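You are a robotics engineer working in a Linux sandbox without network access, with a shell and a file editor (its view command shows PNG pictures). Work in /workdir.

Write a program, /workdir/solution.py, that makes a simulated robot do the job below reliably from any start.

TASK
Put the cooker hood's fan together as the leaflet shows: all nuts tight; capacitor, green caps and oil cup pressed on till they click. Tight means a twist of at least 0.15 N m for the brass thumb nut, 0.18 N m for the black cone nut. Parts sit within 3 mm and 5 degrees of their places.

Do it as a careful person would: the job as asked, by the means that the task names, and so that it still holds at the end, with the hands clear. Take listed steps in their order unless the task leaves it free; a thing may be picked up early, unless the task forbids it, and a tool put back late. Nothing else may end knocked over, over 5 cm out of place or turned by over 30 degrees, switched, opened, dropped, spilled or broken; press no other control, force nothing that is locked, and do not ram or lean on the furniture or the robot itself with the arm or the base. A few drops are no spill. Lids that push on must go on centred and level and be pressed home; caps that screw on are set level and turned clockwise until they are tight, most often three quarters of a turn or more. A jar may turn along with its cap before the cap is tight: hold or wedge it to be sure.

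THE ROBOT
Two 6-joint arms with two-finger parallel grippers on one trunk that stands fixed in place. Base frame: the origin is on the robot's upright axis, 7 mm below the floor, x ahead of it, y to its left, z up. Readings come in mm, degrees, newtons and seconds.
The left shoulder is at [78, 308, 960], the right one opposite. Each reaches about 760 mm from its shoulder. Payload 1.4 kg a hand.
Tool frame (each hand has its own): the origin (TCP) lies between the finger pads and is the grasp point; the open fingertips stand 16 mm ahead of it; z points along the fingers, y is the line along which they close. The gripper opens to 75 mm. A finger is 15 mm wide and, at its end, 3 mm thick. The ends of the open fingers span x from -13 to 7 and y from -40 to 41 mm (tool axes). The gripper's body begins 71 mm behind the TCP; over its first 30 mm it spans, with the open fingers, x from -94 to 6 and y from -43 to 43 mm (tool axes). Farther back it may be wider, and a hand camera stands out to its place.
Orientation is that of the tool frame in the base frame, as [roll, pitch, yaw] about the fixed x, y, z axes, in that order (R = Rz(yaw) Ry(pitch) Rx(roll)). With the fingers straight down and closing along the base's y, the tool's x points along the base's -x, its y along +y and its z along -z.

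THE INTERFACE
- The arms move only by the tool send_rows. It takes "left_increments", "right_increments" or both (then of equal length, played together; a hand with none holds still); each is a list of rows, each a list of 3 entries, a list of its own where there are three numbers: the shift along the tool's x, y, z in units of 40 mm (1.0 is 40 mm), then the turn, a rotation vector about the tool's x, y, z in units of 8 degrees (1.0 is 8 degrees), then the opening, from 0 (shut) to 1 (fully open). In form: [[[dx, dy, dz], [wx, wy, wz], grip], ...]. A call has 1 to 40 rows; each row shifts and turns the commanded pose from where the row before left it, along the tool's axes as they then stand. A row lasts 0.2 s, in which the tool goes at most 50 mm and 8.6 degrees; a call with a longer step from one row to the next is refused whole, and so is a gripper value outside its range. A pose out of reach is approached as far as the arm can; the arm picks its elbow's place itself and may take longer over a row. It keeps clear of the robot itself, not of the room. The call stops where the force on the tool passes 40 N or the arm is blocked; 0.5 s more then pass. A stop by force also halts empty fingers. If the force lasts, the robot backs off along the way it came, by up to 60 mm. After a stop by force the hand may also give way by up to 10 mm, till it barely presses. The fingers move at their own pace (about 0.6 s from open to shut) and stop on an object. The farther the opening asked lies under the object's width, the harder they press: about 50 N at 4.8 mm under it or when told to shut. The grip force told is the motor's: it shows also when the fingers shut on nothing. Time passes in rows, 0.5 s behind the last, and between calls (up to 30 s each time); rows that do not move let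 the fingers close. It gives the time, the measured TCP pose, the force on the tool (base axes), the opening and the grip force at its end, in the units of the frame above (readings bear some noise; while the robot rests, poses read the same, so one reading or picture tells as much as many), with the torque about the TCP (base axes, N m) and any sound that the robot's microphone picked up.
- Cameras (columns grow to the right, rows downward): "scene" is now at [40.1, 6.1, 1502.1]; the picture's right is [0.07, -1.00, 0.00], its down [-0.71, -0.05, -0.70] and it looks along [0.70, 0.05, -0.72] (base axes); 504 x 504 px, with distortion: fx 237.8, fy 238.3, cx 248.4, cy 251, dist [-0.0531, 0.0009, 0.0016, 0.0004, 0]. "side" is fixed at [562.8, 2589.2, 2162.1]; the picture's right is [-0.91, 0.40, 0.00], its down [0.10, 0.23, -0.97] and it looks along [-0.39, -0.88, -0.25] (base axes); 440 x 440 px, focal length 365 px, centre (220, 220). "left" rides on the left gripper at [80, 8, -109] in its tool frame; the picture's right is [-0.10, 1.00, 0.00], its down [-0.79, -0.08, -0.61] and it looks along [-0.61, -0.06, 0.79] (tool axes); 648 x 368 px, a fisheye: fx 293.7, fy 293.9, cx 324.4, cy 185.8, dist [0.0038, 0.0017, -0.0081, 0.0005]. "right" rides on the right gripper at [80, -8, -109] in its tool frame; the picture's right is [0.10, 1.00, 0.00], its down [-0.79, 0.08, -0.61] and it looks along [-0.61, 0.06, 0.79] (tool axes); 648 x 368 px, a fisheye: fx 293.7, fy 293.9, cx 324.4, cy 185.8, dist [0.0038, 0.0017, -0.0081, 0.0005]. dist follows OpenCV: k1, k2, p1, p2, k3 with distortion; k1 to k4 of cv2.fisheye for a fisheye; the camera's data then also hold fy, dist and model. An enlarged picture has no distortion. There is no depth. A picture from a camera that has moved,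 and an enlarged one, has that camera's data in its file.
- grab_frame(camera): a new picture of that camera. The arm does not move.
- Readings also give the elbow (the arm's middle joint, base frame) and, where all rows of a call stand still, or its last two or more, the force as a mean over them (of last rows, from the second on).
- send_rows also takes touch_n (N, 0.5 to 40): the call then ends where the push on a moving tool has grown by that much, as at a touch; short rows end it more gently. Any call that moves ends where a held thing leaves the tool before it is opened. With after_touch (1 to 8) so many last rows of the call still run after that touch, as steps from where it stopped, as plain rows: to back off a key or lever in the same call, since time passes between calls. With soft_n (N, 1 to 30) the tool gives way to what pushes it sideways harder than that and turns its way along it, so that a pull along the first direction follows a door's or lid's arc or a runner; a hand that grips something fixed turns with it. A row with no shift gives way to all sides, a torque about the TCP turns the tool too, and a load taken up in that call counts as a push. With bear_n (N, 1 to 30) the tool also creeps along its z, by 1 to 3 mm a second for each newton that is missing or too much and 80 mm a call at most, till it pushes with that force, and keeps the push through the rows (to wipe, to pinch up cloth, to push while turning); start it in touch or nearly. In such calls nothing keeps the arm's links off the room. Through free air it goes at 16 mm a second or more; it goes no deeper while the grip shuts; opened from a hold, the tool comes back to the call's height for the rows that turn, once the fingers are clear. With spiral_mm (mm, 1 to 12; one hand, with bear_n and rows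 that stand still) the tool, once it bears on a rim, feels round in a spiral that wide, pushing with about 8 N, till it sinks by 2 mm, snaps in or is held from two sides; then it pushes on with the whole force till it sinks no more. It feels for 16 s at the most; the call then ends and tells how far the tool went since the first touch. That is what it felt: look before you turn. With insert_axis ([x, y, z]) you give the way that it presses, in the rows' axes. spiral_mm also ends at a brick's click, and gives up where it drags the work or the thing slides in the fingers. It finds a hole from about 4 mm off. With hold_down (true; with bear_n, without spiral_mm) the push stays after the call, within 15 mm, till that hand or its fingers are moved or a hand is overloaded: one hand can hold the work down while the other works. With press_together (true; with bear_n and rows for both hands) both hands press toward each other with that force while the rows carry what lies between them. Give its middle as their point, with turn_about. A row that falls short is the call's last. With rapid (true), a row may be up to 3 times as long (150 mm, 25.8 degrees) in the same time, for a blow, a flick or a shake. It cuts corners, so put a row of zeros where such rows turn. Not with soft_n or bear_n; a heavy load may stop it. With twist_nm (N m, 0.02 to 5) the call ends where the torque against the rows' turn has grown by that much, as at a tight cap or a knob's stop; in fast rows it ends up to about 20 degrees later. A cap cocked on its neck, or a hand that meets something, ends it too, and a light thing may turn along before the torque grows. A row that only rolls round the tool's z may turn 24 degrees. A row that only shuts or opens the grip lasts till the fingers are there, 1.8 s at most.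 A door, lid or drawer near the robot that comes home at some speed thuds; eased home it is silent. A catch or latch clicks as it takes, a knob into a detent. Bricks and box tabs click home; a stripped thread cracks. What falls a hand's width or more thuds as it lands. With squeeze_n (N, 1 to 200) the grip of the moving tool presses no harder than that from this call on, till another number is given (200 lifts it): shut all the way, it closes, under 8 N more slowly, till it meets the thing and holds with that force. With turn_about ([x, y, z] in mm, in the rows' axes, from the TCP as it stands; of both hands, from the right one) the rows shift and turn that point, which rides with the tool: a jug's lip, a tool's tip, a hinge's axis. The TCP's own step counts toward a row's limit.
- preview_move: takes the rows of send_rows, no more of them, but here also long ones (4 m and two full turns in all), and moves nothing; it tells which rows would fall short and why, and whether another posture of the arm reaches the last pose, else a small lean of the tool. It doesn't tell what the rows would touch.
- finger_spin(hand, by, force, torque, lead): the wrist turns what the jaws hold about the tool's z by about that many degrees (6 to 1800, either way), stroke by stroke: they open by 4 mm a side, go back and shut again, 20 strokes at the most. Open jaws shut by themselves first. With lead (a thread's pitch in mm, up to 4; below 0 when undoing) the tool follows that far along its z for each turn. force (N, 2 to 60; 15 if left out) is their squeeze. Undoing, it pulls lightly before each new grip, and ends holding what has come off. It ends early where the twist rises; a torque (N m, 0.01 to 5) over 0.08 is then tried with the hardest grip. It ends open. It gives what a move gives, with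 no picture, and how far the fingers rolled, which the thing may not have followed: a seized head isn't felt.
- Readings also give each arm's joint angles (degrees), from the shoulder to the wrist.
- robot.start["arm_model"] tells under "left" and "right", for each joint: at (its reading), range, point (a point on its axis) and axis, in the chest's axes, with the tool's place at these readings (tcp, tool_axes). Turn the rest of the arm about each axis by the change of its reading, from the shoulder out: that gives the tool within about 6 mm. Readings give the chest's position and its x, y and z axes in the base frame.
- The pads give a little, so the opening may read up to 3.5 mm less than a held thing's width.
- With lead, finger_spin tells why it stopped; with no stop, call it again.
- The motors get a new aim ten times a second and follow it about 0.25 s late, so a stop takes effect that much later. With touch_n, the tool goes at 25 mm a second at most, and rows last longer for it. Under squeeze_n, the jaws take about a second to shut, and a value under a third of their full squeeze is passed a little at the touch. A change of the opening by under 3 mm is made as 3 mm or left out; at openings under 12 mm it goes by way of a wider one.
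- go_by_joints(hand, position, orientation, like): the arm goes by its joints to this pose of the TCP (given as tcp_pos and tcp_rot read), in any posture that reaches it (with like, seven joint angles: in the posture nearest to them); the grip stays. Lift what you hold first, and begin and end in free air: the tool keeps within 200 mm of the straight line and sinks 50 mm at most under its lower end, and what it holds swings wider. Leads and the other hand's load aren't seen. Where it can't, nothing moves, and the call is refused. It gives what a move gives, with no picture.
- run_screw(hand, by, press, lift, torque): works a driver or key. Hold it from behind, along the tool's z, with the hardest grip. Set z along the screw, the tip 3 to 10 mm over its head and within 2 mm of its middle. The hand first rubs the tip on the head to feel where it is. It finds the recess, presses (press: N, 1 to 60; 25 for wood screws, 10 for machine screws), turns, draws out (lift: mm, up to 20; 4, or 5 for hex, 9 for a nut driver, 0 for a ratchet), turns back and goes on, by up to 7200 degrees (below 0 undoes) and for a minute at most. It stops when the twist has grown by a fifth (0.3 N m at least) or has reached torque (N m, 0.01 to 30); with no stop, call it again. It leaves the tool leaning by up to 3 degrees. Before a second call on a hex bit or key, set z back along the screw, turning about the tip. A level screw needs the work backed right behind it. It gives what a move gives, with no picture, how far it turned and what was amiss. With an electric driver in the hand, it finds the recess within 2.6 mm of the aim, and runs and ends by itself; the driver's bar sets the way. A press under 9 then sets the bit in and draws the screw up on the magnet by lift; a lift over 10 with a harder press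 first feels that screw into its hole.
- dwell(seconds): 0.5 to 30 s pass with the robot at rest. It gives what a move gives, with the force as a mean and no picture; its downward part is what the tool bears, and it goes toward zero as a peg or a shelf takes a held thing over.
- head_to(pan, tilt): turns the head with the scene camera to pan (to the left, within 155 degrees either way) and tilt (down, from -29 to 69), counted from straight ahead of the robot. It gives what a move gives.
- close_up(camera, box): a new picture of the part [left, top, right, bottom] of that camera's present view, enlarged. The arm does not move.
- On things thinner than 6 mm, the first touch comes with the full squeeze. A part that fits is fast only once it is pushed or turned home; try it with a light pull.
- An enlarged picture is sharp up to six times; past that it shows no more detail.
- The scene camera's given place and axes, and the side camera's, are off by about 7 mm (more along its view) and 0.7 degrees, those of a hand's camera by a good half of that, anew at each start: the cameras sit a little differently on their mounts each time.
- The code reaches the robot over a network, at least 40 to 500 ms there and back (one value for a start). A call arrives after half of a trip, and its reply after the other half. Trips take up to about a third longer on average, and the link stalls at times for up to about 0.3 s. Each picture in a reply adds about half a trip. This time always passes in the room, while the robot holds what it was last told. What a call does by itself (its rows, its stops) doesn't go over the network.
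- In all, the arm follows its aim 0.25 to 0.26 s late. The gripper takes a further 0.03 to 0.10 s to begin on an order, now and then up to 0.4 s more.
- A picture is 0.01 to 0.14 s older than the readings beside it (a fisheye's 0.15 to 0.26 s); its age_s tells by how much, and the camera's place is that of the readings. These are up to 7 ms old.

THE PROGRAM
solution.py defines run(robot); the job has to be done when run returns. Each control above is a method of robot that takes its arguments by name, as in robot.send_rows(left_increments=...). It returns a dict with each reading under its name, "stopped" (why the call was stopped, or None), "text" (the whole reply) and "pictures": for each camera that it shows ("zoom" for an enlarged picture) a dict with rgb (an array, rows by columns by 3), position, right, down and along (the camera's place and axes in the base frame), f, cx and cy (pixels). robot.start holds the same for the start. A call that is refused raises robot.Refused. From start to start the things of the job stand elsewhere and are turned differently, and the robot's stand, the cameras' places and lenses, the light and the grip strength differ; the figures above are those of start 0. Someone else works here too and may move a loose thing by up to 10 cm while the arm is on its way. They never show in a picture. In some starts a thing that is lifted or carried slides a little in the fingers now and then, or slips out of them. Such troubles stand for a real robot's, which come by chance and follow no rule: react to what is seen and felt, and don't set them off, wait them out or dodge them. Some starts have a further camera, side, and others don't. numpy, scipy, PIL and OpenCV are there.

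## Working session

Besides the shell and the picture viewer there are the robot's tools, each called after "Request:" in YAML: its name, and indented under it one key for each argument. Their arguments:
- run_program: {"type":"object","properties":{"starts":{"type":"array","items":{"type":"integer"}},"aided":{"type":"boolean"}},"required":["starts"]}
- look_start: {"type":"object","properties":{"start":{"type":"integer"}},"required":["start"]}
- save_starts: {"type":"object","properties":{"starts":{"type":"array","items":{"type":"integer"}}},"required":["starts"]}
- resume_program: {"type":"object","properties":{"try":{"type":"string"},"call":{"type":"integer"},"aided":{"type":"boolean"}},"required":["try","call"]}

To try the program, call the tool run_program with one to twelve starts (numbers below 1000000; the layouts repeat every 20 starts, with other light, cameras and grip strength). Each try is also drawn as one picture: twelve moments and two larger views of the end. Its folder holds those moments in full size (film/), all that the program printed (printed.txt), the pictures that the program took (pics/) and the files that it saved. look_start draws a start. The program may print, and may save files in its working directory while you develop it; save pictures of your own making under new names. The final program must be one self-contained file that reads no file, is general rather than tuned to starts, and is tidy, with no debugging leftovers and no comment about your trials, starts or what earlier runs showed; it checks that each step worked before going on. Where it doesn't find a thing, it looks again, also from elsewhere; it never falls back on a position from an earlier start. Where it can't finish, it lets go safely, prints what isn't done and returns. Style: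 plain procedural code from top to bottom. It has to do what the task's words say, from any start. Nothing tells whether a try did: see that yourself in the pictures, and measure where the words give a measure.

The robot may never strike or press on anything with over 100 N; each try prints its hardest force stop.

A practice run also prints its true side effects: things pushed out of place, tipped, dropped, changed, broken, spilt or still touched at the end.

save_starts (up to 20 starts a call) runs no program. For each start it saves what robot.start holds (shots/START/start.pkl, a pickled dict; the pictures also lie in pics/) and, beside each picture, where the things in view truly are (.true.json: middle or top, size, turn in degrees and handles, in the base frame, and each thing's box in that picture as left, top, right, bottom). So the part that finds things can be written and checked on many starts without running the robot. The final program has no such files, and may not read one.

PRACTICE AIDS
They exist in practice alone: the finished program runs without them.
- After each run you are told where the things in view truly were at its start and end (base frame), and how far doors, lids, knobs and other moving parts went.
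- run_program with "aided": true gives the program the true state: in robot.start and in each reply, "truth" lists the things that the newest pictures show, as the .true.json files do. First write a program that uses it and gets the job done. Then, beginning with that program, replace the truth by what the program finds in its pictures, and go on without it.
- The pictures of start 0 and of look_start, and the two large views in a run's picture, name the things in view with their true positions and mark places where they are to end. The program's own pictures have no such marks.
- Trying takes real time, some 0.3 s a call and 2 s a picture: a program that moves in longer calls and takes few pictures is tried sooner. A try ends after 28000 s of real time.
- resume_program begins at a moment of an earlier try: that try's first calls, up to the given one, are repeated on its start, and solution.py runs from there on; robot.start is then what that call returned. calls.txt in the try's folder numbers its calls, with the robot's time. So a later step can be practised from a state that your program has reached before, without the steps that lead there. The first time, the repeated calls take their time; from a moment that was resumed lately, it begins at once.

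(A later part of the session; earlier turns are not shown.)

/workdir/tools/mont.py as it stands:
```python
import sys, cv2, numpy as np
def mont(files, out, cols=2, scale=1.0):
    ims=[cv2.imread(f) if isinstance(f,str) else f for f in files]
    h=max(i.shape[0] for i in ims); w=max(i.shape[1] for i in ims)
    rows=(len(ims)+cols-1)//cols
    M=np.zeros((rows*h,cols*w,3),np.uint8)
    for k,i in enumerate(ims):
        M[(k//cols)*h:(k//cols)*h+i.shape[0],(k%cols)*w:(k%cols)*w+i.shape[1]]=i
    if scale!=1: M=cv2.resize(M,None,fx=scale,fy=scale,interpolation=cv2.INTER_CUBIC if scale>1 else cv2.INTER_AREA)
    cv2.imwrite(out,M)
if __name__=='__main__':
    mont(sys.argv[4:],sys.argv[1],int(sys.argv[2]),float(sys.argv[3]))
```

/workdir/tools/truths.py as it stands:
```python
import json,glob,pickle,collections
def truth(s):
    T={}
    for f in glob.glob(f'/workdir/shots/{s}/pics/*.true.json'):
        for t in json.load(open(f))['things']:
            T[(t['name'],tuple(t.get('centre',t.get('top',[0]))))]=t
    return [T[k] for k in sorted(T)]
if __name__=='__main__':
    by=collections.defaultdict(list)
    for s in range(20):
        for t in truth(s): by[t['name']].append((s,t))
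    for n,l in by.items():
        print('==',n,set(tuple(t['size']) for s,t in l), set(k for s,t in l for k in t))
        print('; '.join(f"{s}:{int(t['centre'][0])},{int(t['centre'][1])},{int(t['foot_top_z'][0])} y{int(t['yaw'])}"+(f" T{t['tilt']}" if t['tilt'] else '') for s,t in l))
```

```bash
cd /workdir; d=$(ls -d runs/* | tail -1); echo $d; cut -c1-420 $d/printed.txt | head -120; ls $d/pics | grep png | tr '\n' ' '
```

```text
runs/003_start0
/workdir/runs/003_start0 3.13.15 (main, Aug  5 2026, 12:25:43) [GCC 15.3.0] 2 ['Refused', 'start']
start 0.0 [300.9, -257.7, 965.8] [179.9, 0.6, -179.6] [-0.1, -0.2, 0.0] [-0.02, -0.02, -0.03] [8.5, 3.0, 0.0, 104.6, 71.7, 90.0, 8.0] 75.0 None ['scene', 'right', 'left', 'side'] 0.0
zero 1.1 [301.1, -257.7, 965.8] [179.9, 0.6, -179.6] [0.1, -0.6, 0.0] [-0.01, -0.01, -0.03] [8.5, 3.0, 0.0, 104.6, 71.7, 90.0, 8.0] 75.0 None [] 0.5
clock: 1.1
left_tcp_pos: [292.3, 413.1, 966.4]
left_tcp_rot: [-179.4, -1.0, -179.3]
left_contact_force: [-0.8, 0.6, -0.3]
left_mean force: [-0.23, -0.16, 0.18]
left_wrist_torque: [0.01, 0.04, -0.03]
left_width: 75.0
left_gripper_force: 0.1
left_joint angles: [-22.4, 6.9, 0.0, 100.6, 73.7, 89.8, -21.8]
left_elbow: [107.9, 320.0, 1221.8]
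right_tcp_pos: [301.1, -257.7, 965.8]
right_tcp_rot: [179.9, 0.6, -179.6]
right_contact_force: [0.1, -0.6, 0.0]
right_mean force: [-0.09, 0.12, 0.08]
right_wrist_torque: [-0.01, -0.01, -0.03]
right_width: 75.0
right_gripper_force: 0.1
right_joint angles: [8.5, 3.0, 0.0, 104.6, 71.7, 90.0, 8.0]
right_elbow: [93.9, -295.2, 1224.1]
right joints allow a turn about the tool's z of: [110.0, -130.0]
chest position: [-0.1, -0.0, 960.1]
chest axes: [[1.0, 0.0, 0.0], [0.0, 1.0, 0.0], [0.0, 0.0, 1.0]]
head pan, tilt: [4.1, 45.8]
x+100 2.9 [402.8, -253.0, 967.7] [179.8, 2.3, 179.8] [-4.0, 0.1, -0.3] [0.0, -0.03, -0.04] [6.9, 24.1, 0.0, 77.8, 75.8, 90.0, 7.1] 75.0 None [] 1.3
clock: 2.9
left_tcp_pos: [292.3, 413.1, 966.4]
left_tcp_rot: [-179.4, -1.0, -179.4]
left_contact_force: [0.3, 0.7, -0.6]
left_wrist_torque: [0.0, 0.0, -0.02]
left_width: 75.0
left_gripper_force: 0.0
left_joint angles: [-22.4, 6.9, 0.0, 100.6, 73.7, 89.8, -21.8]
left_elbow: [107.9, 320.0, 1221.8]
right_tcp_pos: [402.8, -253.0, 967.7]
right_tcp_rot: [179.8, 2.3, 179.8]
right_contact_force: [-4.0, 0.1, -0.3]
right_wrist_torque: [0.0, -0.03, -0.04]
right_width: 75.0
right_gripper_force: 0.1
right_joint angles: [6.9, 24.1, 0.0, 77.8, 75.8, 90.0, 7.1]
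right_elbow: [187.1, -285.0, 1200.9]
right joints allow a turn about the tool's z of: [110.0, -130.0]
chest position: [-0.1, -0.0, 960.1]
chest axes: [[1.0, 0.0, 0.0], [0.0, 1.0, 0.0], [0.0, 0.0, 1.0]]
head pan, tilt: [4.1, 45.8]
zero 4.1 [400.1, -253.4, 968.2] [179.8, 1.6, -180.0] [-4.3, 0.7, -3.0] [-0.01, -0.05, -0.04] [6.9, 24.1, 0.0, 77.7, 76.5, 90.0, 6.9] 75.0 None [] 1.9
zero 5.3 [400.1, -253.4, 968.2] [179.8, 1.6, -180.0] [-4.3, -0.6, -1.1] [0.01, -0.04, -0.05] [6.9, 24.1, 0.0, 77.7, 76.5, 90.0, 6.9] 75.0 None [] 2.4
zero 6.5 [400.1, -253.4, 968.2] [179.8, 1.6, -180.0] [-3.6, -0.1, -0.8] [-0.03, -0.07, -0.06] [6.9, 24.1, 0.0, 77.7, 76.5, 90.0, 6.9] 75.0 None [] 3.1
y+1 7.5 [400.6, -253.6, 969.1] [179.8, 1.8, 180.0] [-3.8, -0.4, -2.3] [0.05, -0.03, -0.03] [6.9, 24.1, 0.0, 77.5, 76.7, 90.0, 6.9] 75.0 None [] 3.6
y+1 8.5 [400.8, -253.5, 969.2] [179.8, 1.7, -180.0] [-4.9, -0.8, -1.6] [0.01, -0.08, -0.02] [6.9, 24.2, 0.0, 77.3, 76.7, 90.0, 6.9] 75.0 None [] 4.1
y+1 9.5 [400.6, -252.9, 969.2] [179.8, 1.8, 180.0] [-3.5, 0.1, -1.7] [-0.02, -0.03, 0.02] [7.0, 24.2, 0.0, 77.3, 76.7, 90.0, 7.0] 75.0 None [] 4.6
y+1 10.4 [400.6, -252.9, 969.2] [179.8, 1.8, 180.0] [-3.7, -0.5, -2.9] [-0.01, -0.05, 0.02] [7.0, 24.2, 0.0, 77.3, 76.7, 90.0, 7.0] 75.0 None [] 5.0
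y+1 11.5 [400.6, -252.2, 969.3] [179.8, 1.8, -179.8] [-4.4, 0.2, -1.7] [-0.01, -0.1, 0.0] [7.1, 24.2, 0.0, 77.3, 76.7, 90.0, 7.0] 75.0 None [] 5.7
y+1 12.5 [400.6, -252.0, 969.3] [179.8, 1.8, -179.8] [-4.5, -0.5, -1.3] [0.06, -0.04, 0.01] [7.2, 24.2, 0.0, 77.3, 76.7, 90.0, 7.0] 75.0 None [] 6.1
y-1 13.5 [400.6, -252.2, 969.3] [179.8, 1.8, -179.9] [-4.4, -1.1, -2.9] [0.01, -0.01, 0.01] [7.1, 24.2, 0.0, 77.3, 76.7, 90.0, 7.0] 75.0 None [] 6.5
y-1 14.5 [400.6, -252.8, 969.1] [179.8, 1.8, 180.0] [-4.0, -1.0, -1.3] [-0.01, -0.06, 0.0] [7.0, 24.2, 0.0, 77.4, 76.7, 90.0, 7.0] 75.0 None [] 7.0
y-1 15.5 [400.6, -253.1, 969.1] [179.8, 1.8, 180.0] [-2.9, -0.2, -1.4] [0.01, -0.05, -0.03] [7.0, 24.1, 0.0, 77.4, 76.7, 90.0, 7.0] 75.0 None [] 7.4
y-1 16.4 [400.5, -253.2, 969.1] [179.8, 1.8, 180.0] [-3.5, -0.7, -0.7] [0.0, -0.07, -0.01] [7.0, 24.2, 0.0, 77.4, 76.7, 90.0, 7.0] 75.0 None [] 8.1
y-1 17.4 [400.8, -253.2, 969.1] [179.8, 1.8, 180.0] [-2.7, 1.5, 0.1] [-0.02, -0.05, -0.03] [6.9, 24.1, 0.0, 77.4, 76.6, 90.0, 6.9] 75.0 None [] 8.6
y-1 18.4 [400.9, -254.3, 969.2] [179.8, 1.8, 179.9] [-3.7, 0.2, -0.9] [0.02, -0.05, -0.01] [6.8, 24.1, 0.0, 77.4, 76.7, 90.0, 6.8] 75.0 None [] 9.1
y-1 19.4 [400.7, -255.1, 969.0] [179.8, 1.8, 180.0] [-3.1, 0.8, -1.4] [-0.01, -0.05, -0.06] [6.7, 24.1, 0.0, 77.4, 76.7, 90.1, 6.7] 75.0 None [] 9.6
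y-1 20.4 [400.9, -255.8, 969.1] [179.8, 1.8, 180.0] [-3.3, -0.5, -1.1] [0.0, -0.05, -0.04] [6.6, 24.1, 0.0, 77.4, 76.7, 90.1, 6.6] 75.0 None [] 10.1
y-1 21.4 [401.1, -257.0, 969.1] [179.9, 1.8, 179.9] [-2.0, 0.7, -1.2] [-0.01, -0.06, -0.03] [6.4, 24.1, 0.0, 77.4, 76.7, 90.1, 6.5] 75.0 None [] 10.6
y-1 22.3 [401.1, -258.3, 969.1] [179.9, 1.7, 179.9] [-4.3, -0.1, -2.0] [0.05, -0.05, -0.02] [6.2, 24.2, 0.0, 77.4, 76.7, 90.1, 6.3] 75.0 None [] 11.2
z+1 23.3 [400.9, -258.5, 969.1] [179.9, 1.7, 179.9] [-4.0, 0.3, -1.3] [-0.04, -0.05, -0.01] [6.2, 24.1, 0.0, 77.4, 76.7, 90.1, 6.3] 75.0 None [] 11.6
z+1 24.4 [400.5, -258.8, 969.8] [179.9, 1.6, 179.9] [-4.5, 0.6, -2.5] [0.03, -0.07, -0.04] [6.2, 24.2, 0.0, 77.2, 77.0, 90.1, 6.2] 75.0 None [] 12.1
z+1 25.3 [400.0, -258.7, 970.0] [179.9, 1.4, 179.9] [-3.2, 0.7, -2.0] [-0.03, -0.08, -0.04] [6.1, 24.2, 0.0, 77.2, 77.2, 90.1, 6.2] 75.0 None [] 12.5
z+1 26.3 [400.7, -258.9, 971.7] [179.9, 1.6, 179.9] [-3.6, 0.3, -2.0] [-0.03, -0.04, -0.03] [6.1, 24.2, 0.0, 76.8, 77.4, 90.1, 6.2] 75.0 None [] 13.0
z+1 27.3 [399.9, -258.9, 971.8] [179.9, 1.4, 179.9] [-3.1, 0.6, -2.4] [0.02, -0.04, -0.05] [6.1, 24.2, 0.0, 76.8, 77.6, 90.1, 6.2] 75.0 None [] 13.4
z+1 28.3 [399.6, -259.0, 972.2] [179.9, 1.4, 179.9] [-4.7, -0.7, -1.8] [0.02, -0.05, -0.04] [6.1, 24.2, 0.0, 76.7, 77.8, 90.1, 6.2] 75.0 None [] 14.1
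z+1 29.3 [400.3, -258.8, 973.9] [179.9, 1.5, 179.9] [-4.1, -0.9, -1.3] [-0.01, -0.06, -0.06] [6.1, 24.2, 0.0, 76.3, 77.9, 90.1, 6.2] 75.0 None [] 14.5
z+1 30.3 [399.8, -259.0, 974.6] [179.9, 1.5, 179.9] [-5.0, -0.3, -2.6] [0.04, -0.03, -0.06] [6.1, 24.2, 0.0, 76.1, 78.2, 90.1, 6.2] 75.0 None [] 15.0
x-1 31.3 [399.6, -258.9, 974.6] [179.9, 1.4, 179.9] [-2.8, 0.8, -1.7] [0.01, -0.04, -0.02] [6.1, 24.2, 0.0, 76.1, 78.3, 90.1, 6.2] 75.0 None [] 15.4
x-1 32.3 [399.6, -259.0, 974.6] [179.9, 1.4, 179.9] [-3.1, -0.4, -2.0] [0.03, -0.09, -0.04] [6.1, 24.2, 0.0, 76.2, 78.2, 90.1, 6.2] 75.0 None [] 15.8
x-1 33.3 [399.6, -259.0, 974.5] [179.9, 1.5, 179.9] [-1.6, 0.2, 0.0] [0.02, -0.05, -0.01] [6.1, 24.1, 0.0, 76.2, 78.2, 90.1, 6.2] 75.0 None [] 16.3
x-1 34.3 [399.5, -259.0, 974.5] [179.9, 1.5, 179.9] [0.6, 0.6, -0.1] [0.01, -0.01, -0.04] [6.1, 24.1, 0.0, 76.3, 78.1, 90.1, 6.2] 75.0 None [] 16.9
x-1 35.3 [399.5, -259.0, 974.5] [179.9, 1.5, 179.9] [-0.2, 0.6, 0.0] [-0.01, -0.03, -0.02] [6.1, 24.1, 0.0, 76.3, 78.1, 90.1, 6.2] 75.0 None [] 17.4
x-1 36.2 [399.5, -259.0, 974.5] [179.9, 1.5, 179.9] [1.0, 0.6, 0.8] [0.0, -0.06, -0.04] [6.1, 24.1, 0.0, 76.3, 78.1, 90.1, 6.2] 75.0 None [] 17.8
x-1 37.2 [399.5, -259.0, 974.5] [179.9, 1.5, 179.9] [1.8, 1.1, 1.1] [0.01, -0.03, -0.05] [6.1, 24.1, 0.0, 76.3, 78.1, 90.1, 6.2] 75.0 None [] 18.3
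x-1 38.2 [398.9, -258.8, 974.2] [179.9, 1.4, 180.0] [3.7, 1.7, 0.7] [-0.01, -0.04, -0.01] [6.2, 24.0, 0.0, 76.5, 78.1, 90.1, 6.2] 75.0 None [] 18.7
to plate 40.0 [427.3, -140.1, 978.0] [179.0, 1.8, -178.5] [-5.5, -2.2, -2.5] [0.03, -0.07, 0.02] [21.3, 39.2, 0.0, 51.9, 86.8, 89.7, 19.8] 75.0 None [] 19.5
taken ['stopped', 'text', 'taken', 'truth', 'pictures'] 20.41331386566162
1.57 times; it has an f, cx and cy of its own {'position': array([ 344.7, -151.5, 1086.2]), 'right': array([-0.1221,  0.9924,  0.0138]), 'down': array([0.7667, 0.0855, 0.6363]), 'along': array([ 0.6302,  0.0883, -0.7714]), 'f': 461.0, 'cx': 324.9, 'cy': 473.7, 'age_s': 0.161, 'rgb': (648, 648, 3)} 21.349756717681885
['fan back plate', 'fan motor', 'rubber mount', 'rubber mount', 'rubber mount', 'white shaft spacer', 'fan impeller', 'fan housing', 'grease guard', 'brass thumb nut', 'brass thumb nut', 'brass thumb nut', 'black cone nut', 'green push cap', 'green push cap', 'green push cap']
0.51 times; it has an f, cx and cy of its own {'position': array([ 344.7, -151.5, 1086.2]), 'right': array([-0.1221,  0.9924,  0.0137]), 'down': array([0.7668, 0.0855, 0.6363]), 'along': array([ 0.6302,  0.0882, -0.7714]), 'f': 151.1, 'cx': 323.8, 'cy': 323.8, 'age_s': 0.187, 'rgb': (648, 648, 3)} 22.194739818572998
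['fan back plate', 'fan motor', 'rubber mount', 'rubber mount', 'rubber mount', 'white shaft spacer', 'fan impeller', 'fan housing', 'grease guard', 'brass thumb nut', 'brass thumb nut', 'brass thumb nut', 'black cone nut', 'green push cap', 'green push cap', 'green push cap']
5.76 times; it has an f, cx and cy of its own {'position': array([ 344.7, -151.5, 1086.2]), 'right': array([-0.1221,  0.9924,  0.0137]), 'down': array([0.7668, 0.0855, 0.6363]), 'along': array([ 0.6302,  0.0882, -0.7714]), 'f': 1692.4, 'cx': 326.5, 'cy': 652.4, 'age_s': 0.187, 'rgb': (648, 648, 3)} 22.98077416419983
['fan back plate', 'fan motor', 'rubber mount', 'rubber mount', 'rubber mount', 'white shaft spacer', 'fan impeller', 'fan housing', 'grease guard', 'brass thumb nut', 'brass thumb nut', 'brass thumb nut', 'black cone nut', 'green push cap', 'green push cap', 'green push cap']
1.74 times; it has an f, cx and cy of its own {'position': array([ 344.7, -151.5, 1086.2]), 'right': array([-0.1221,  0.9924,  0.0137]), 'down': array([0.7668, 0.0855, 0.6363]), 'along': array([ 0.6302,  0.0882, -0.7714]), 'f': 510.2, 'cx': -234.3, 'cy': 572.7, 'age_s': 0.187, 'rgb': (648, 648, 3)} 23.756460428237915
['fan back plate', 'fan motor', 'rubber mount', 'rubber mount', 'rubber mount', 'white shaft spacer', 'fan impeller', 'fan housing', 'grease guard', 'brass thumb nut', 'brass thumb nut', 'brass thumb nut', 'black cone nut', 'green push cap', 'green push cap', 'green push cap']
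2.67 times; it has an f, cx and cy of its own {'position': array([ 344.7, -151.5, 1086.2]), 'right': array([-0.1221,  0.9924,  0.0137]), 'down': array([0.7668, 0.0855, 0.6363]), 'along': array([ 0.6302,  0.0882, -0.7714]), 'f': 784.0, 'cx': 325.3, 'cy': 605.1, 'age_s': 0.164, 'rgb': (648, 648, 3)} 24.483241319656372
['fan back plate', 'fan motor', 'rubber mount', 'rubber mount', 'rubber mount', 'white shaft spacer', 'fan impeller', 'fan housing', 'grease guard', 'brass thumb nut', 'brass thumb nut', 'brass thumb nut', 'black cone nut', 'green push cap', 'green push cap', 'green push cap']
grip 43.9 [427.3, -140.6, 978.5] [179.0, 1.8, -178.7] [-2.7, -1.9, -1.9] [0.05, -0.01, 0.02] [21.2, 39.1, 0.0, 52.0, 86.8, 89.7, 19.9] 19.8 None [] 25.2
grip 45.5 [427.0, -139.7, 978.5] [179.1, 1.8, -178.8] [-3.7, -2.0, -1.0] [0.04, -0.03, 0.04] [21.3, 39.2, 0.0, 51.9, 86.9, 89.7, 20.2] 0.0 None [] 26.6
{'stopped': None, 'text': 'right hand would fall short: row 1 (row 1: joint 4 at its end (1 is at the shoulder); short by 398.0 mm and 0.0 degrees; no clear posture reaches the last pose from here)', 'right hand would fall short': 'row 1 (row 1: joint 4 at its end (1 is at the shoulder); short by 398.0 mm and 0.0 degrees; no clear posture reaches the last pose from here)', 'truth': [{'name': 'fan back plate', 'centre
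dwell 47.5 [427.0, -139.7, 978.5] [179.1, 1.8, -178.8] [-4.4, -0.6, -1.6] [0.02, -0.07, 0.05] [21.3, 39.2, 0.0, 51.9, 86.9, 89.7, 20.2] 0.0 None [] 28.2
gbj 48.8 [395.7, -250.5, 947.2] [-179.5, -2.7, 177.8] [4.4, 1.0, 2.0] [-0.01, 0.03, -0.04] [7.2, 27.5, 0.0, 78.3, 76.9, 90.0, 9.3] 0.0 None [] 28.9
clock: 48.8
left_tcp_pos: [292.3, 413.0, 966.4]
left_tcp_rot: [-179.4, -1.0, -179.4]
left_contact_force: [1.2, -1.0, 0.1]
left_wrist_torque: [-0.04, 0.03, 0.0]
left_width: 75.0
left_gripper_force: 0.1
left_joint angles: [-22.4, 6.9, 0.0, 100.6, 73.7, 89.8, -21.8]
left_elbow: [107.9, 320.0, 1221.8]
right_tcp_pos: [395.7, -250.5, 947.2]
right_tcp_rot: [-179.5, -2.7, 177.8]
right_contact_force: [4.4, 1.0, 2.0]
right_wrist_torque: [-0.01, 0.03, -0.04]
right_width: 0.0
right_gripper_force: 38.7
right_joint angles: [7.2, 27.5, 0.0, 78.3, 76.9, 90.0, 9.3]
right_elbow: [200.9, -282.1, 1194.1]
chest position: [-0.1, -0.0, 960.1]
chest axes: [[1.0, -0.0001, 0.0], [0.0001, 1.0, 0.0], [0.0, 0.0, 1.0]]
head pan, tilt: [4.1, 45.8]
000_left.png 000_right.png 000_scene.png 000_side.png 046_right.png 047_zoom.png 048_zoom.png 049_zoom.png 050_zoom.png 051_zoom.png 053_zoom.png 056_zoom.png 
```

```bash
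cd /workdir/runs/003_start0/pics; python3 /workdir/tools/mont.py /workdir/tmp/a.png 3 0.8 046_right.png 047_zoom.png 048_zoom.png 049_zoom.png 053_zoom.png 056_zoom.png; tail -20 ../calls.txt
```

```text
32 33.3 s send_rows
33 34.3 s send_rows
34 35.3 s send_rows
35 36.2 s send_rows
36 37.2 s send_rows
37 38.2 s send_rows
38 40.0 s send_rows
39 40.3 s grab_frame
40 40.7 s close_up
41 41.1 s close_up
42 41.5 s close_up
43 41.9 s close_up
44 42.4 s close_up
45 43.9 s send_rows
46 44.1 s close_up
47 45.5 s send_rows
48 45.8 s close_up
49 46.2 s preview_move
50 47.5 s dwell
51 48.8 s go_by_joints
```

View /workdir/tmp/a.png

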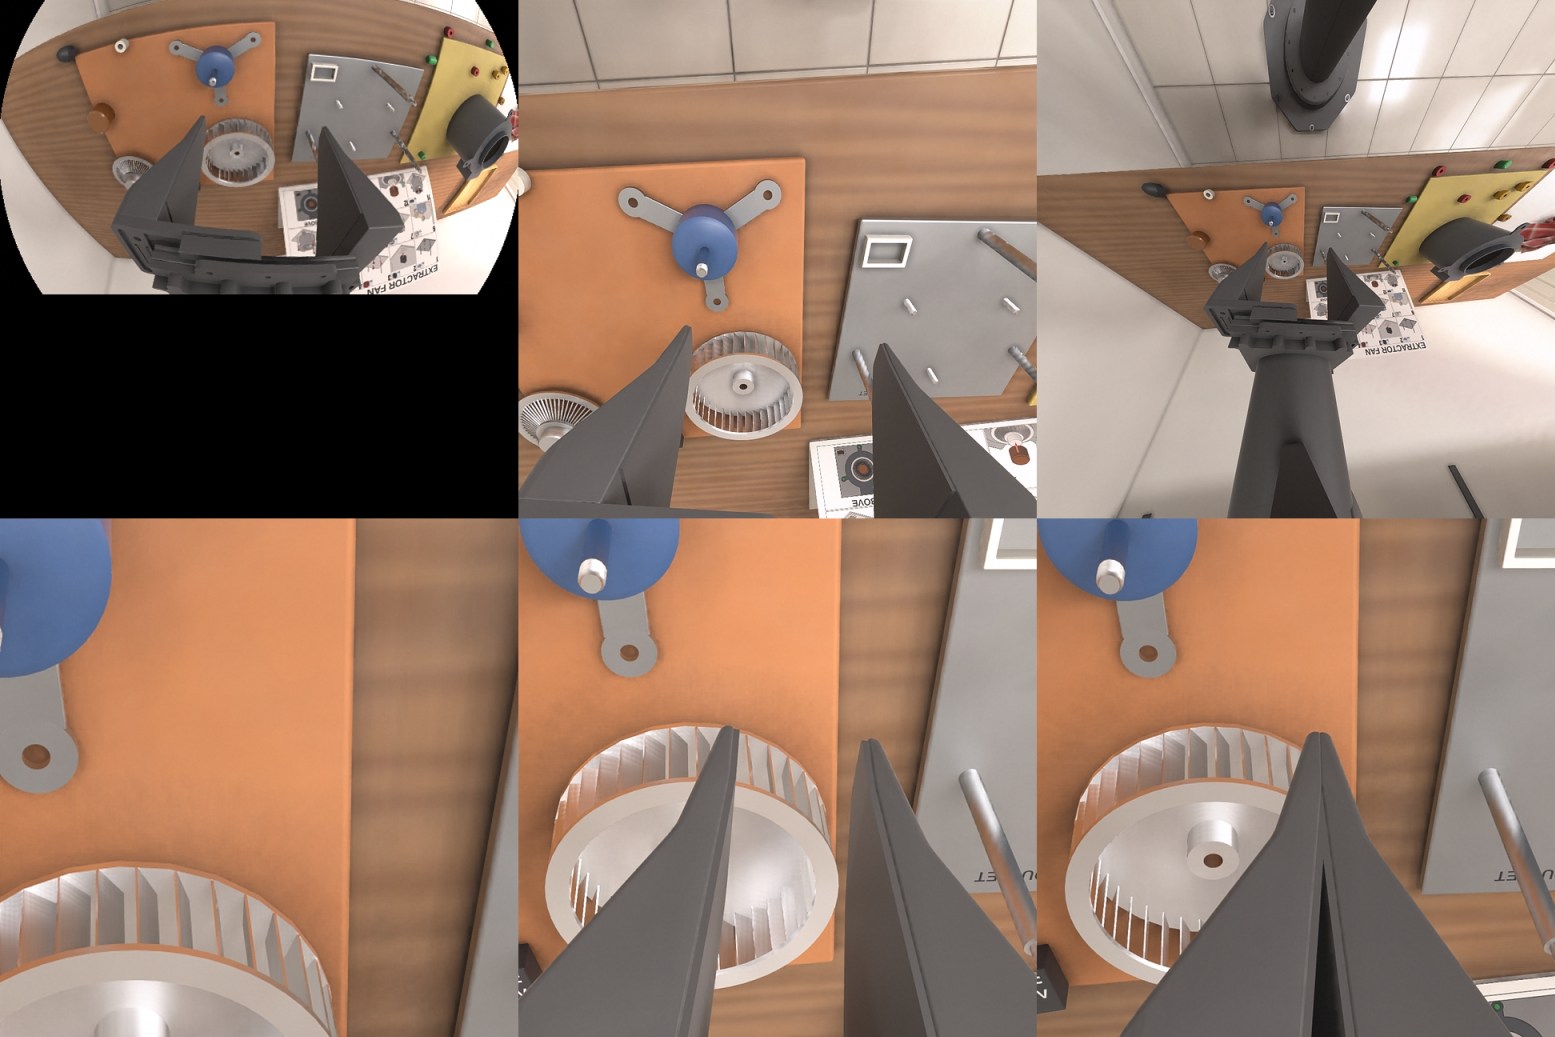

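```bash
cd /workdir; python3 - <<'EOF'
import pickle,numpy as np
from scipy.spatial.transform import Rotation as Rot
np.set_printoptions(precision=3,suppress=True,linewidth=150)
for h in ('left','right'):
  P=[];A=[];T=[];R_=[];C=[];CR=[]
  for s in range(20):
    d=pickle.load(open(f'shots/{s}/start.pkl','rb'))
    m=d['arm_model'][h]
    p=np.array(m['point']);a=np.array(m['axis']);t=np.array(m['tcp']);R=np.array(m['tool_axes']).T
    q0=[0,0,0,90,90,90,0]
    for j in range(7):
        if j==2: continue
        r=Rot.from_rotvec(a[j]/np.linalg.norm(a[j])*np.radians(q0[j]-m['at'][j])).as_matrix()
        o=p[j].copy()
        p[j+1:]=(p[j+1:]-o)@r.T+o; a[j+1:]=a[j+1:]@r.T; t=r@(t-o)+o; R=r@R
    P.append(p);A.append(a);T.append(t);R_.append(R)
    Rt=Rot.from_euler('xyz',d[h+'_tcp_rot'],degrees=True).as_matrix(); c=d['pictures'][h]
    C.append(Rt.T@(c['position']-np.array(d[h+'_tcp_pos']))); CR.append(Rt.T@np.array([c['right'],c['down'],c['along']]).T)
    if h=='left': print(s,c['f'],c['cx'],c['cy'],c['rgb'].shape,c.get('model'),C[-1],d['left_tcp_rot'],d['right_tcp_rot'],m['range']==pickle.load(open(f'shots/0/start.pkl','rb'))['arm_model'][h]['range'])
  print(h);print(np.mean(P,0),np.std(P,0).max());print(np.mean(A,0));print(np.mean(T,0),np.std(T,0));print(np.mean(R_,0))
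  print(np.mean(C,0),np.std(C,0));print(np.round(np.mean(CR,0),5).tolist(),np.std(CR,0).max())
EOF
```

```text
0 293.7 324.4 185.8 (368, 648, 3) fisheye [  80.661    6.37  -110.282] [-179.4, -1.0, -179.4] [179.9, 0.6, -179.6] True
1 293.7 324.4 185.8 (368, 648, 3) fisheye [  83.341    6.856 -108.454] [-179.5, -0.7, -179.3] [179.4, 0.6, -179.8] True
2 293.7 324.4 185.8 (368, 648, 3) fisheye [  80.454    6.505 -109.925] [-179.8, -0.5, -179.0] [-179.1, 1.4, 179.0] True
3 293.7 324.4 185.8 (368, 648, 3) fisheye [  80.821    6.738 -110.026] [179.5, -1.9, -179.2] [-179.9, 0.9, -178.7] True
4 293.7 324.4 185.8 (368, 648, 3) fisheye [  81.286    6.805 -109.82 ] [179.3, -0.5, -179.1] [-179.8, -1.8, 179.2] True
5 293.7 324.4 185.8 (368, 648, 3) fisheye [  80.788    7.026 -110.254] [179.4, -0.7, -179.3] [178.8, -0.2, -179.6] True
6 293.7 324.4 185.8 (368, 648, 3) fisheye [  80.63     6.745 -110.257] [180.0, -1.7, -179.3] [178.8, -0.1, -179.5] True
7 293.7 324.4 185.8 (368, 648, 3) fisheye [  80.823    6.703 -110.201] [179.6, -2.3, -179.3] [-178.8, 0.4, -178.8] True
8 293.7 324.4 185.8 (368, 648, 3) fisheye [  80.612    6.391 -110.252] [178.0, 0.5, -179.2] [178.9, -0.5, -179.6] True
9 293.7 324.4 185.8 (368, 648, 3) fisheye [  80.592    6.446 -110.238] [-179.1, -1.8, -179.2] [178.8, 0.2, -179.4] True
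10 293.7 324.4 185.8 (368, 648, 3) fisheye [  80.302    6.807 -109.868] [179.4, -2.4, -179.2] [179.5, 0.8, -179.6] True
11 293.7 324.4 185.8 (368, 648, 3) fisheye [  80.731    6.689 -110.218] [179.4, -2.2, -179.3] [179.1, 0.6, -178.7] True
12 293.7 324.4 185.8 (368, 648, 3) fisheye [  80.515    6.773 -109.883] [179.9, -1.6, -179.2] [-179.9, 0.7, -178.9] True
13 293.7 324.4 185.8 (368, 648, 3) fisheye [  80.69     7.054 -110.321] [-179.5, -1.7, -179.1] [179.3, 0.8, -179.8] True
14 293.7 324.4 185.8 (368, 648, 3) fisheye [  80.717    6.804 -110.163] [178.8, 0.9, -179.1] [178.6, 0.0, -178.9] True
15 293.7 324.4 185.8 (368, 648, 3) fisheye [  80.84     6.593 -110.194] [-179.9, -0.8, -179.0] [-179.2, 1.1, -179.3] True
16 293.7 324.4 185.8 (368, 648, 3) fisheye [  80.711    6.587 -110.016] [-179.5, -1.7, -179.3] [-179.7, -0.6, 179.3] True
17 293.7 324.4 185.8 (368, 648, 3) fisheye [  80.822    6.764 -110.282] [179.4, -2.0, -179.1] [178.9, 0.8, -179.8] True
18 293.7 324.4 185.8 (368, 648, 3) fisheye [  80.206    6.423 -109.709] [179.0, -0.5, -179.2] [179.8, 1.2, -178.7] True
19 293.7 324.4 185.8 (368, 648, 3) fisheye [  80.754    6.958 -109.959] [-179.6, -1.0, -179.4] [179.0, -0.4, -178.9] True
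left
[[ 60.    300.    -40.9  ]
 [ 80.008 299.973  -0.   ]
 [ 80.008 299.973  -0.   ]
 [ 79.99  299.977 263.997]
 [324.985 299.968 323.998]
 [364.486 299.997 249.988]
 [325.001 299.994 214.695]] 0.03485553600532022
[[ 0.  0. -1.]
 [-0.  1.  0.]
 [ 0.  0.  0.]
 [-0.  1. -0.]
 [-0.  1.  0.]
 [ 1.  0. -0.]
 [ 0. -0.  1.]]
[280.992 300.01   83.694] [0.032 0.032 0.028]
[[-1. -0. -0.]
 [-0.  1.  0.]
 [ 0.  0. -1.]]
[  80.815    6.702 -110.016] [0.619 0.197 0.4  ]
[[-0.09732, -0.78716, -0.60901], [0.99525, -0.077, -0.05954], [-3e-05, -0.61192, 0.79092]] 0.0009930009298309422
right
[[  60.    -300.     -40.9  ]
 [  80.    -299.979   -0.   ]
 [  80.    -299.979   -0.   ]
 [  80.011 -299.983  264.002]
 [ 324.995 -299.972  323.993]
 [ 364.493 -300.004  249.987]
 [ 325.011 -300.014  214.688]] 0.034649376963104245
[[ 0.  0.  1.]
 [-0.  1.  0.]
 [ 0.  0.  0.]
 [-0.  1. -0.]
 [-0.  1.  0.]
 [-1. -0.  0.]
 [-0.  0. -1.]]
[ 280.997 -300.013   83.692] [0.027 0.031 0.032]
[[-1.  0. -0.]
 [ 0.  1.  0.]
 [ 0.  0. -1.]]
[  79.266   -7.565 -110.287] [0.168 0.153 0.156]
[[0.098, -0.78705, -0.60904], [0.99519, 0.07737, 0.06014], [-0.00022, -0.61202, 0.79086]] 0.000964722983869355
```

```bash
cd /workdir; df -h /workdir | tail -1; pip list 2>/dev/null | head -40; which gcc g++ cc
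mkdir -p src; cat > src/base0.py <<'EOF'
import numpy as np, cv2, time, pickle
from scipy.spatial.transform import Rotation as Rot
SIDE={'left':1.0,'right':-1.0}
LOW=np.array([-148,-88,20,-88,2,-118.]);HIGH=np.array([173,118,175,88,178,118.])
DOWN=np.diag([-1.,1,-1])
def rx(a): a=np.radians(a);c,s=np.cos(a),np.sin(a);return np.array([[1,0,0],[0,c,-s],[0,s,c]])
def ry(a): a=np.radians(a);c,s=np.cos(a),np.sin(a);return np.array([[c,0,s],[0,1,0],[-s,0,c]])
def rz(a): a=np.radians(a);c,s=np.cos(a),np.sin(a);return np.array([[c,-s,0],[s,c,0],[0,0,1]])
def pose(R,p):
    T=np.eye(4);T[:3,:3]=R;T[:3,3]=p;return T
def fk(hand,q):
    s=SIDE[hand];A=rz(-s*q[0])
    p=np.array([20.,0,0])+ry(q[1])@[0,0,264]+ry(q[1]+q[2]-90)@[245,0,60]
    B=ry(q[1]+q[2]+q[3]-180);p=p+B@[0,0,-74]
    R=B@rx(s*(q[4]-90))@rz(s*q[5])@DOWN;p=p+R@[44,0,166.3]
    return pose(A@R,A@p+[60,300*s,960])
def ik(hand,T):
    s=SIDE[hand];R=T[:3,:3];w=T[:3,3]-R@[44,0,166.3]-[60,300*s,960]
    az=np.degrees(np.arctan2(w[1],w[0]));M=rz(-az)@R@DOWN
    th,b,c=Rot.from_matrix(M).as_euler('YXZ',degrees=True)
    v=rz(-az)@w+ry(th)@[0,0,74]-[20,0,0];d=np.hypot(v[0],v[2]);L=np.hypot(245,60)
    ce=(d*d-264**2-L*L)/(2*264*L)
    if abs(ce)>1: return None
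    e=np.arccos(ce);q2=np.degrees(np.arctan2(v[0],v[2])-np.arctan2(L*np.sin(e),264+L*ce));q3=np.degrees(e)+13.761
    q=np.array([-s*az,q2,q3,th+180-q2-q3,90+s*b,s*c])
    return q if np.all(q>=LOW) and np.all(q<=HIGH) else None
CAM={'left':pose(Rot.from_matrix([[-0.09732,-0.78716,-0.60901],[0.99525,-0.077,-0.05954],[0,-0.61192,0.79092]]).as_matrix(),[80.65,6.7,-110.1]),
     'right':pose(Rot.from_matrix([[0.098,-0.78705,-0.60904],[0.99519,0.07737,0.06014],[0,-0.61202,0.79086]]).as_matrix(),[79.27,-7.57,-110.3])}
S={};LOG=[]
def take(r):
    S['r']=r
    for h in SIDE:
        a=S.setdefault(h,{})
        a['T']=pose(Rot.from_euler('xyz',r[h+'_tcp_rot'],degrees=True).as_matrix(),r[h+'_tcp_pos'])
        a['q']=np.delete(np.array(r[h+'_joint angles']),2);a['w']=r[h+'_width'];a['F']=np.array(r[h+'_contact_force']);a['M']=np.array(r[h+'_wrist_torque'])
        a.setdefault('cmd',a['T'].copy());a.setdefault('grip',a['w']/75)
def begin(robot):
    S.clear();S['robot']=robot;take(robot.start)
def play(hand,path,grip=None,**kw):
    a=S[hand];rows=[];T=a['cmd']
    if grip is not None:a['grip']=grip
    for N in path:
        D=np.linalg.inv(T)@N;T=N
        rows.append([(D[:3,3]/40).tolist(),(Rot.from_matrix(D[:3,:3]).as_rotvec(degrees=True)/8).tolist(),float(a['grip'])])
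    a['cmd']=T
    for i in range(0,len(rows),40):
        r=S['robot'].send_rows(**{hand+'_increments':rows[i:i+40]},**kw);take(r)
        if r['stopped']:print('STOP',r['stopped']);break
    LOG.append(dict(kind='move',hand=hand,**{k:np.copy(v) for k,v in a.items()}))
    return r
def jpath(hand,q0,q1,mm=30,deg=7):
    for n in range(1,200):
        P=[fk(hand,q0+(q1-q0)*k/n) for k in range(n+1)]
        if all(np.linalg.norm(P[k+1][:3,3]-P[k][:3,3])<mm and Rot.from_matrix(P[k][:3,:3].T@P[k+1][:3,:3]).magnitude()<np.radians(deg) for k in range(n)):return P[1:]
def ik_any(hand,T):
    global LOW,HIGH
    l,h=LOW,HIGH;LOW=l-30;HIGH=h+30;q=ik(hand,T);LOW,HIGH=l,h;return q
def goj(hand,T,grip=None,wait=2):
    q=ik(hand,T)
    if q is None:print('unreachable',T[:3,3]);return None
    return play(hand,jpath(hand,ik_any(hand,S[hand]['cmd']),q)+[T]*wait,grip)
def lpath(A,B,mm=30,deg=7):
    v=Rot.from_matrix(A[:3,:3].T@B[:3,:3]).as_rotvec();d=B[:3,3]-A[:3,3]
    n=int(max(1,np.ceil(np.linalg.norm(d)/mm),np.ceil(np.degrees(np.linalg.norm(v))/deg)))
    return [pose(A[:3,:3]@Rot.from_rotvec(v*k/n).as_matrix(),A[:3,3]+d*k/n) for k in range(1,n+1)]
def gol(hand,T,grip=None,mm=30,wait=1,**kw):
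    return play(hand,lpath(S[hand]['cmd'],T,mm)+[T]*wait,grip,**kw)
def fish(d):
    r=np.hypot(d[0],d[1]);th=np.arctan2(r,d[2]);return np.array([324.4,185.8])+293.8*th*np.array(d[:2])/max(r,1e-9)
def zoom(hand,box,tag=''):
    r=S['robot'].close_up(camera=hand,box=[int(round(b)) for b in box]);p=r['pictures']['zoom']
    LOG.append(dict(kind='pic',hand=hand,tag=tag,pic={k:(v if k!='rgb' else cv2.imencode('.jpg',v,[1,97,cv2.IMWRITE_JPEG_SAMPLING_FACTOR,cv2.IMWRITE_JPEG_SAMPLING_FACTOR_444])[1]) for k,v in p.items()},**{k:np.copy(v) for k,v in S[hand].items()}))
    return p
def zoom_at(hand,X,rad,tag=''):
    d=(np.linalg.inv(S[hand]['T']@CAM[hand])@[*X,1])[:3];u=fish(d);h=np.clip(293.8*np.arctan(rad/np.linalg.norm(d)),54,183)
    u=np.clip(u,[h,h],[648-h,368-h]);return zoom(hand,[u[0]-h,u[1]-h,u[0]+h,u[1]+h],tag)
def dump(): pickle.dump(dict(log=LOG,truth=S['robot'].start.get('truth')),open('log.pkl','wb'))
def view_pose(hand,X,dist,pitch,roll,spin,up=16):
    s=SIDE[hand];az=np.degrees(np.arctan2(X[1]-300*s,X[0]-60))
    R=rz(az)@ry(-pitch)@rx(roll)@rz(spin)@DOWN
    d=CAM[hand]@[0,-dist*np.sin(np.radians(up)),dist*np.cos(np.radians(up)),1]
    return pose(R,np.array(X)-R@d[:3])
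EOF
cat src/base0.py > solution.py; cat >> solution.py <<'EOF'
def run(robot):
    t0=time.time();print('T0',t0)
    begin(robot);tr=robot.start['truth'];rng=np.random.default_rng(1)
    pl=[t for t in tr if 'plate' in t['name']][0];X=np.array(pl['centre'])-[0,0,20];z0=pl['foot_top_z'][0]
    for hand in ('left','right'):
        print(hand,np.round(fk(hand,S[hand]['q'])[:3,3]-S[hand]['T'][:3,3],2))
        home=fk(hand,np.array([-5,0,80,70,90,0.]))
        goj(hand,home)
        n=0
        while n<16:
            T=view_pose(hand,X,rng.uniform(300,450),rng.uniform(0,45),rng.uniform(-25,25),rng.uniform(-80,80))
            q=ik(hand,T)
            if q is None or T[2,3]<z0+200 or (T@CAM[hand])[2,3]<z0+240 or T[1,3]*SIDE[hand]<-120: continue
            if hand=='left' and n==0: goj('right',fk('right',np.array([-5,0,80,70,90,0.])))
            n+=1;goj(hand,T,wait=3);zoom_at(hand,X,190,'plate')
        goj(hand,home)
    dump();print('T1',time.time(),time.time()-t0)
EOF
```

```text
/dev/vda        252G  1.5G   80G   2% /which: no gcc in (/usr/local/sbin:/usr/local/bin:/usr/sbin:/usr/bin:/sbin:/bin)
which: no g++ in (/usr/local/sbin:/usr/local/bin:/usr/sbin:/usr/bin:/sbin:/bin)
which: no cc in (/usr/local/sbin:/usr/local/bin:/usr/sbin:/usr/bin:/sbin:/bin)
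```

Request:
run_program:
  starts: [0,3,5,11]
  aided: true

```text
start 0: the program ran to its end; ended at 129 s after 69 calls; force stops 0; side effects: none; picture: runs/004_start0/film.png
truly, at the start (base frame, mm): fan back plate middle [544.0, 72.0, 812.0], turned -88.0 degrees; fan motor middle [473.0, -179.0, 794.0], turned -84.0 degrees; rubber mount middle [342.0, 222.0, 753.0], turned -1.0 degrees; rubber mount middle [308.0, 516.0, 753.0], turned 102.0 degrees; rubber mount middle [396.0, 344.0, 763.0], turned 98.0 degrees; white shaft spacer middle [420.0, -320.0, 763.0], turned -28.0 degrees; fan impeller middle [618.0, -148.0, 778.0], turned 107.0 degrees; fan housing middle [526.0, 424.0, 818.0], turned -84.0 degrees; grease guard middle [686.0, -360.0, 778.0], turned -135.0 degrees; brass thumb nut middle [357.0, 481.0, 766.0], turned -172.0 degrees; brass thumb nut middle [444.0, 562.0, 756.0], turned -107.0 degrees; brass thumb nut middle [380.0, 442.0, 766.0], turned 92.0 degrees; black cone nut middle [416.0, -430.0, 767.0], turned -109.0 degrees; green push cap middle [408.0, 195.0, 755.0], turned 5.0 degrees; green push cap middle [638.0, 298.0, 766.0], turned -145.0 degrees; green push cap middle [320.0, 377.0, 756.0], turned 121.0 degrees
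truly, at the end (base frame, mm): fan back plate middle [544.0, 72.0, 812.0], turned -88.0 degrees; fan motor middle [473.0, -179.0, 794.0], turned -84.0 degrees; rubber mount middle [342.0, 222.0, 753.0], turned -1.0 degrees; rubber mount middle [308.0, 516.0, 753.0], turned 102.0 degrees; rubber mount middle [396.0, 344.0, 763.0], turned 98.0 degrees; white shaft spacer middle [420.0, -320.0, 763.0], turned -28.0 degrees; fan impeller middle [618.0, -148.0, 778.0], turned 107.0 degrees; fan housing middle [526.0, 424.0, 818.0], turned -84.0 degrees; grease guard middle [686.0, -360.0, 778.0], turned -135.0 degrees; brass thumb nut middle [357.0, 481.0, 766.0], turned -172.0 degrees; brass thumb nut middle [444.0, 562.0, 756.0], turned -107.0 degrees; brass thumb nut middle [380.0, 442.0, 766.0], turned 92.0 degrees; black cone nut middle [416.0, -430.0, 767.0], turned -109.0 degrees; green push cap middle [408.0, 195.0, 755.0], turned 5.0 degrees; green push cap middle [638.0, 298.0, 766.0], turned -145.0 degrees; green push cap middle [320.0, 377.0, 756.0], turned 121.0 degrees
T0 1799017997.0734737
left [-0.49  0.02 -0.21]
right [ 0.29 -0.38  0.24]
T1 1799018093.8567295 96.7832567691803

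start 3: the program ran to its end; ended at 116 s after 69 calls; force stops 0; side effects: none; picture: runs/004_start3/film.png
truly, at the start (base frame, mm): fan back plate middle [517.0, -14.0, 814.0], turned -86.0 degrees; fan motor middle [366.0, -259.0, 796.0], turned 54.0 degrees; rubber mount middle [314.0, 131.0, 758.0], turned -85.0 degrees; rubber mount middle [494.0, 131.0, 765.0], turned 179.0 degrees; rubber mount middle [433.0, 464.0, 755.0], turned 95.0 degrees; white shaft spacer middle [578.0, -346.0, 765.0], turned 101.0 degrees; fan impeller middle [585.0, -257.0, 780.0], turned -90.0 degrees; fan housing middle [513.0, 323.0, 820.0], turned -88.0 degrees; grease guard middle [682.0, -461.0, 777.0], turned 36.0 degrees; brass thumb nut middle [343.0, 275.0, 768.0], turned -24.0 degrees; brass thumb nut middle [387.0, 481.0, 758.0], turned 109.0 degrees; brass thumb nut middle [324.0, 345.0, 768.0], turned -129.0 degrees; black cone nut middle [411.0, -518.0, 768.0], turned -64.0 degrees; green push cap middle [359.0, 174.0, 768.0], turned 123.0 degrees; green push cap middle [605.0, 174.0, 768.0], turned -16.0 degrees; green push cap middle [340.0, 223.0, 768.0], turned -105.0 degrees
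truly, at the end (base frame, mm): fan back plate middle [517.0, -14.0, 814.0], turned -86.0 degrees; fan motor middle [366.0, -259.0, 796.0], turned 54.0 degrees; rubber mount middle [314.0, 131.0, 758.0], turned -85.0 degrees; rubber mount middle [494.0, 131.0, 765.0], turned 179.0 degrees; rubber mount middle [433.0, 464.0, 755.0], turned 95.0 degrees; white shaft spacer middle [578.0, -346.0, 765.0], turned 101.0 degrees; fan impeller middle [585.0, -257.0, 780.0], turned -90.0 degrees; fan housing middle [513.0, 323.0, 820.0], turned -88.0 degrees; grease guard middle [682.0, -461.0, 777.0], turned 36.0 degrees; brass thumb nut middle [343.0, 275.0, 768.0], turned -24.0 degrees; brass thumb nut middle [387.0, 481.0, 758.0], turned 109.0 degrees; brass thumb nut middle [324.0, 345.0, 768.0], turned -129.0 degrees; black cone nut middle [411.0, -518.0, 768.0], turned -64.0 degrees; green push cap middle [359.0, 174.0, 768.0], turned 123.0 degrees; green push cap middle [605.0, 174.0, 768.0], turned -16.0 degrees; green push cap middle [340.0, 223.0, 768.0], turned -105.0 degrees
T0 1799017997.0797772
left [-0.41  0.14 -0.23]
right [ 0.32  0.36 -0.09]
T1 1799018087.820986 90.7412097454071

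start 5: the program ran to its end; ended at 128 s after 69 calls; force stops 0; side effects: none; picture: runs/004_start5/film.png
truly, at the start (base frame, mm): fan back plate middle [427.0, 80.0, 804.0], turned 100.0 degrees; fan motor middle [375.0, -165.0, 786.0], turned -81.0 degrees; rubber mount middle [179.0, 528.0, 745.0], turned 58.0 degrees; rubber mount middle [293.0, 225.0, 755.0], turned -69.0 degrees; rubber mount middle [275.0, 390.0, 755.0], turned 38.0 degrees; white shaft spacer middle [399.0, -352.0, 755.0], turned -63.0 degrees; fan impeller middle [547.0, -102.0, 770.0], turned -83.0 degrees; fan housing middle [444.0, 504.0, 810.0], turned 4.0 degrees; grease guard middle [663.0, -328.0, 767.0], turned -171.0 degrees; brass thumb nut middle [259.0, 539.0, 748.0], turned -57.0 degrees; brass thumb nut middle [236.0, 436.0, 758.0], turned -82.0 degrees; brass thumb nut middle [297.0, 469.0, 758.0], turned -120.0 degrees; black cone nut middle [333.0, -290.0, 764.0], turned 166.0 degrees; green push cap middle [581.0, 257.0, 747.0], turned 89.0 degrees; green push cap middle [323.0, 278.0, 758.0], turned 114.0 degrees; green push cap middle [450.0, 292.0, 758.0], turned 19.0 degrees
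truly, at the end (base frame, mm): fan back plate middle [427.0, 80.0, 804.0], turned 100.0 degrees; fan motor middle [375.0, -165.0, 786.0], turned -81.0 degrees; rubber mount middle [179.0, 528.0, 745.0], turned 58.0 degrees; rubber mount middle [293.0, 225.0, 755.0], turned -69.0 degrees; rubber mount middle [275.0, 390.0, 755.0], turned 38.0 degrees; white shaft spacer middle [399.0, -352.0, 755.0], turned -63.0 degrees; fan impeller middle [547.0, -102.0, 770.0], turned -83.0 degrees; fan housing middle [444.0, 504.0, 810.0], turned 4.0 degrees; grease guard middle [663.0, -328.0, 767.0], turned -171.0 degrees; brass thumb nut middle [259.0, 539.0, 748.0], turned -57.0 degrees; brass thumb nut middle [236.0, 436.0, 758.0], turned -82.0 degrees; brass thumb nut middle [297.0, 469.0, 758.0], turned -120.0 degrees; black cone nut middle [333.0, -290.0, 764.0], turned 166.0 degrees; green push cap middle [581.0, 257.0, 747.0], turned 89.0 degrees; green push cap middle [323.0, 278.0, 758.0], turned 114.0 degrees; green push cap middle [450.0, 292.0, 758.0], turned 19.0 degrees
T0 1799017997.0780823
left [-0.5   0.43 -0.19]
right [ 0.11 -0.19 -0.29]
T1 1799018094.610913 97.5328311920166

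start 11: the program ran to its end; ended at 122 s after 69 calls; force stops 0; side effects: none; picture: runs/004_start11/film.png
truly, at the start (base frame, mm): fan back plate middle [542.0, -40.0, 800.0], turned -99.0 degrees; fan motor middle [435.0, -270.0, 781.0], turned 13.0 degrees; rubber mount middle [488.0, 137.0, 751.0], turned -62.0 degrees; rubber mount middle [469.0, 191.0, 751.0], turned -40.0 degrees; rubber mount middle [469.0, 246.0, 751.0], turned 125.0 degrees; white shaft spacer middle [445.0, -374.0, 751.0], turned 137.0 degrees; fan impeller middle [616.0, -272.0, 766.0], turned -94.0 degrees; fan housing middle [649.0, 368.0, 806.0], turned -91.0 degrees; grease guard middle [647.0, -471.0, 766.0], turned -7.0 degrees; brass thumb nut middle [467.0, 459.0, 744.0], turned -9.0 degrees; brass thumb nut middle [452.0, 291.0, 754.0], turned -156.0 degrees; brass thumb nut middle [505.0, 381.0, 754.0], turned 171.0 degrees; black cone nut middle [526.0, -392.0, 760.0], turned 108.0 degrees; green push cap middle [623.0, 193.0, 754.0], turned 93.0 degrees; green push cap middle [559.0, 222.0, 754.0], turned 119.0 degrees; green push cap middle [729.0, 198.0, 754.0], turned 121.0 degrees
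truly, at the end (base frame, mm): fan back plate middle [542.0, -40.0, 800.0], turned -99.0 degrees; fan motor middle [435.0, -270.0, 781.0], turned 13.0 degrees; rubber mount middle [488.0, 137.0, 751.0], turned -62.0 degrees; rubber mount middle [469.0, 191.0, 751.0], turned -40.0 degrees; rubber mount middle [469.0, 246.0, 751.0], turned 125.0 degrees; white shaft spacer middle [445.0, -374.0, 751.0], turned 137.0 degrees; fan impeller middle [616.0, -272.0, 766.0], turned -94.0 degrees; fan housing middle [649.0, 368.0, 806.0], turned -91.0 degrees; grease guard middle [647.0, -471.0, 766.0], turned -7.0 degrees; brass thumb nut middle [467.0, 459.0, 744.0], turned -9.0 degrees; brass thumb nut middle [452.0, 291.0, 754.0], turned -156.0 degrees; brass thumb nut middle [505.0, 381.0, 754.0], turned 171.0 degrees; black cone nut middle [526.0, -392.0, 760.0], turned 108.0 degrees; green push cap middle [623.0, 193.0, 754.0], turned 93.0 degrees; green push cap middle [559.0, 222.0, 754.0], turned 119.0 degrees; green push cap middle [729.0, 198.0, 754.0], turned 121.0 degrees
T0 1799017997.070013
left [ 0.29 -0.11 -0.09]
right [-0.09 -0.02  0.18]
T1 1799018090.3128045 93.24279189109802
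```

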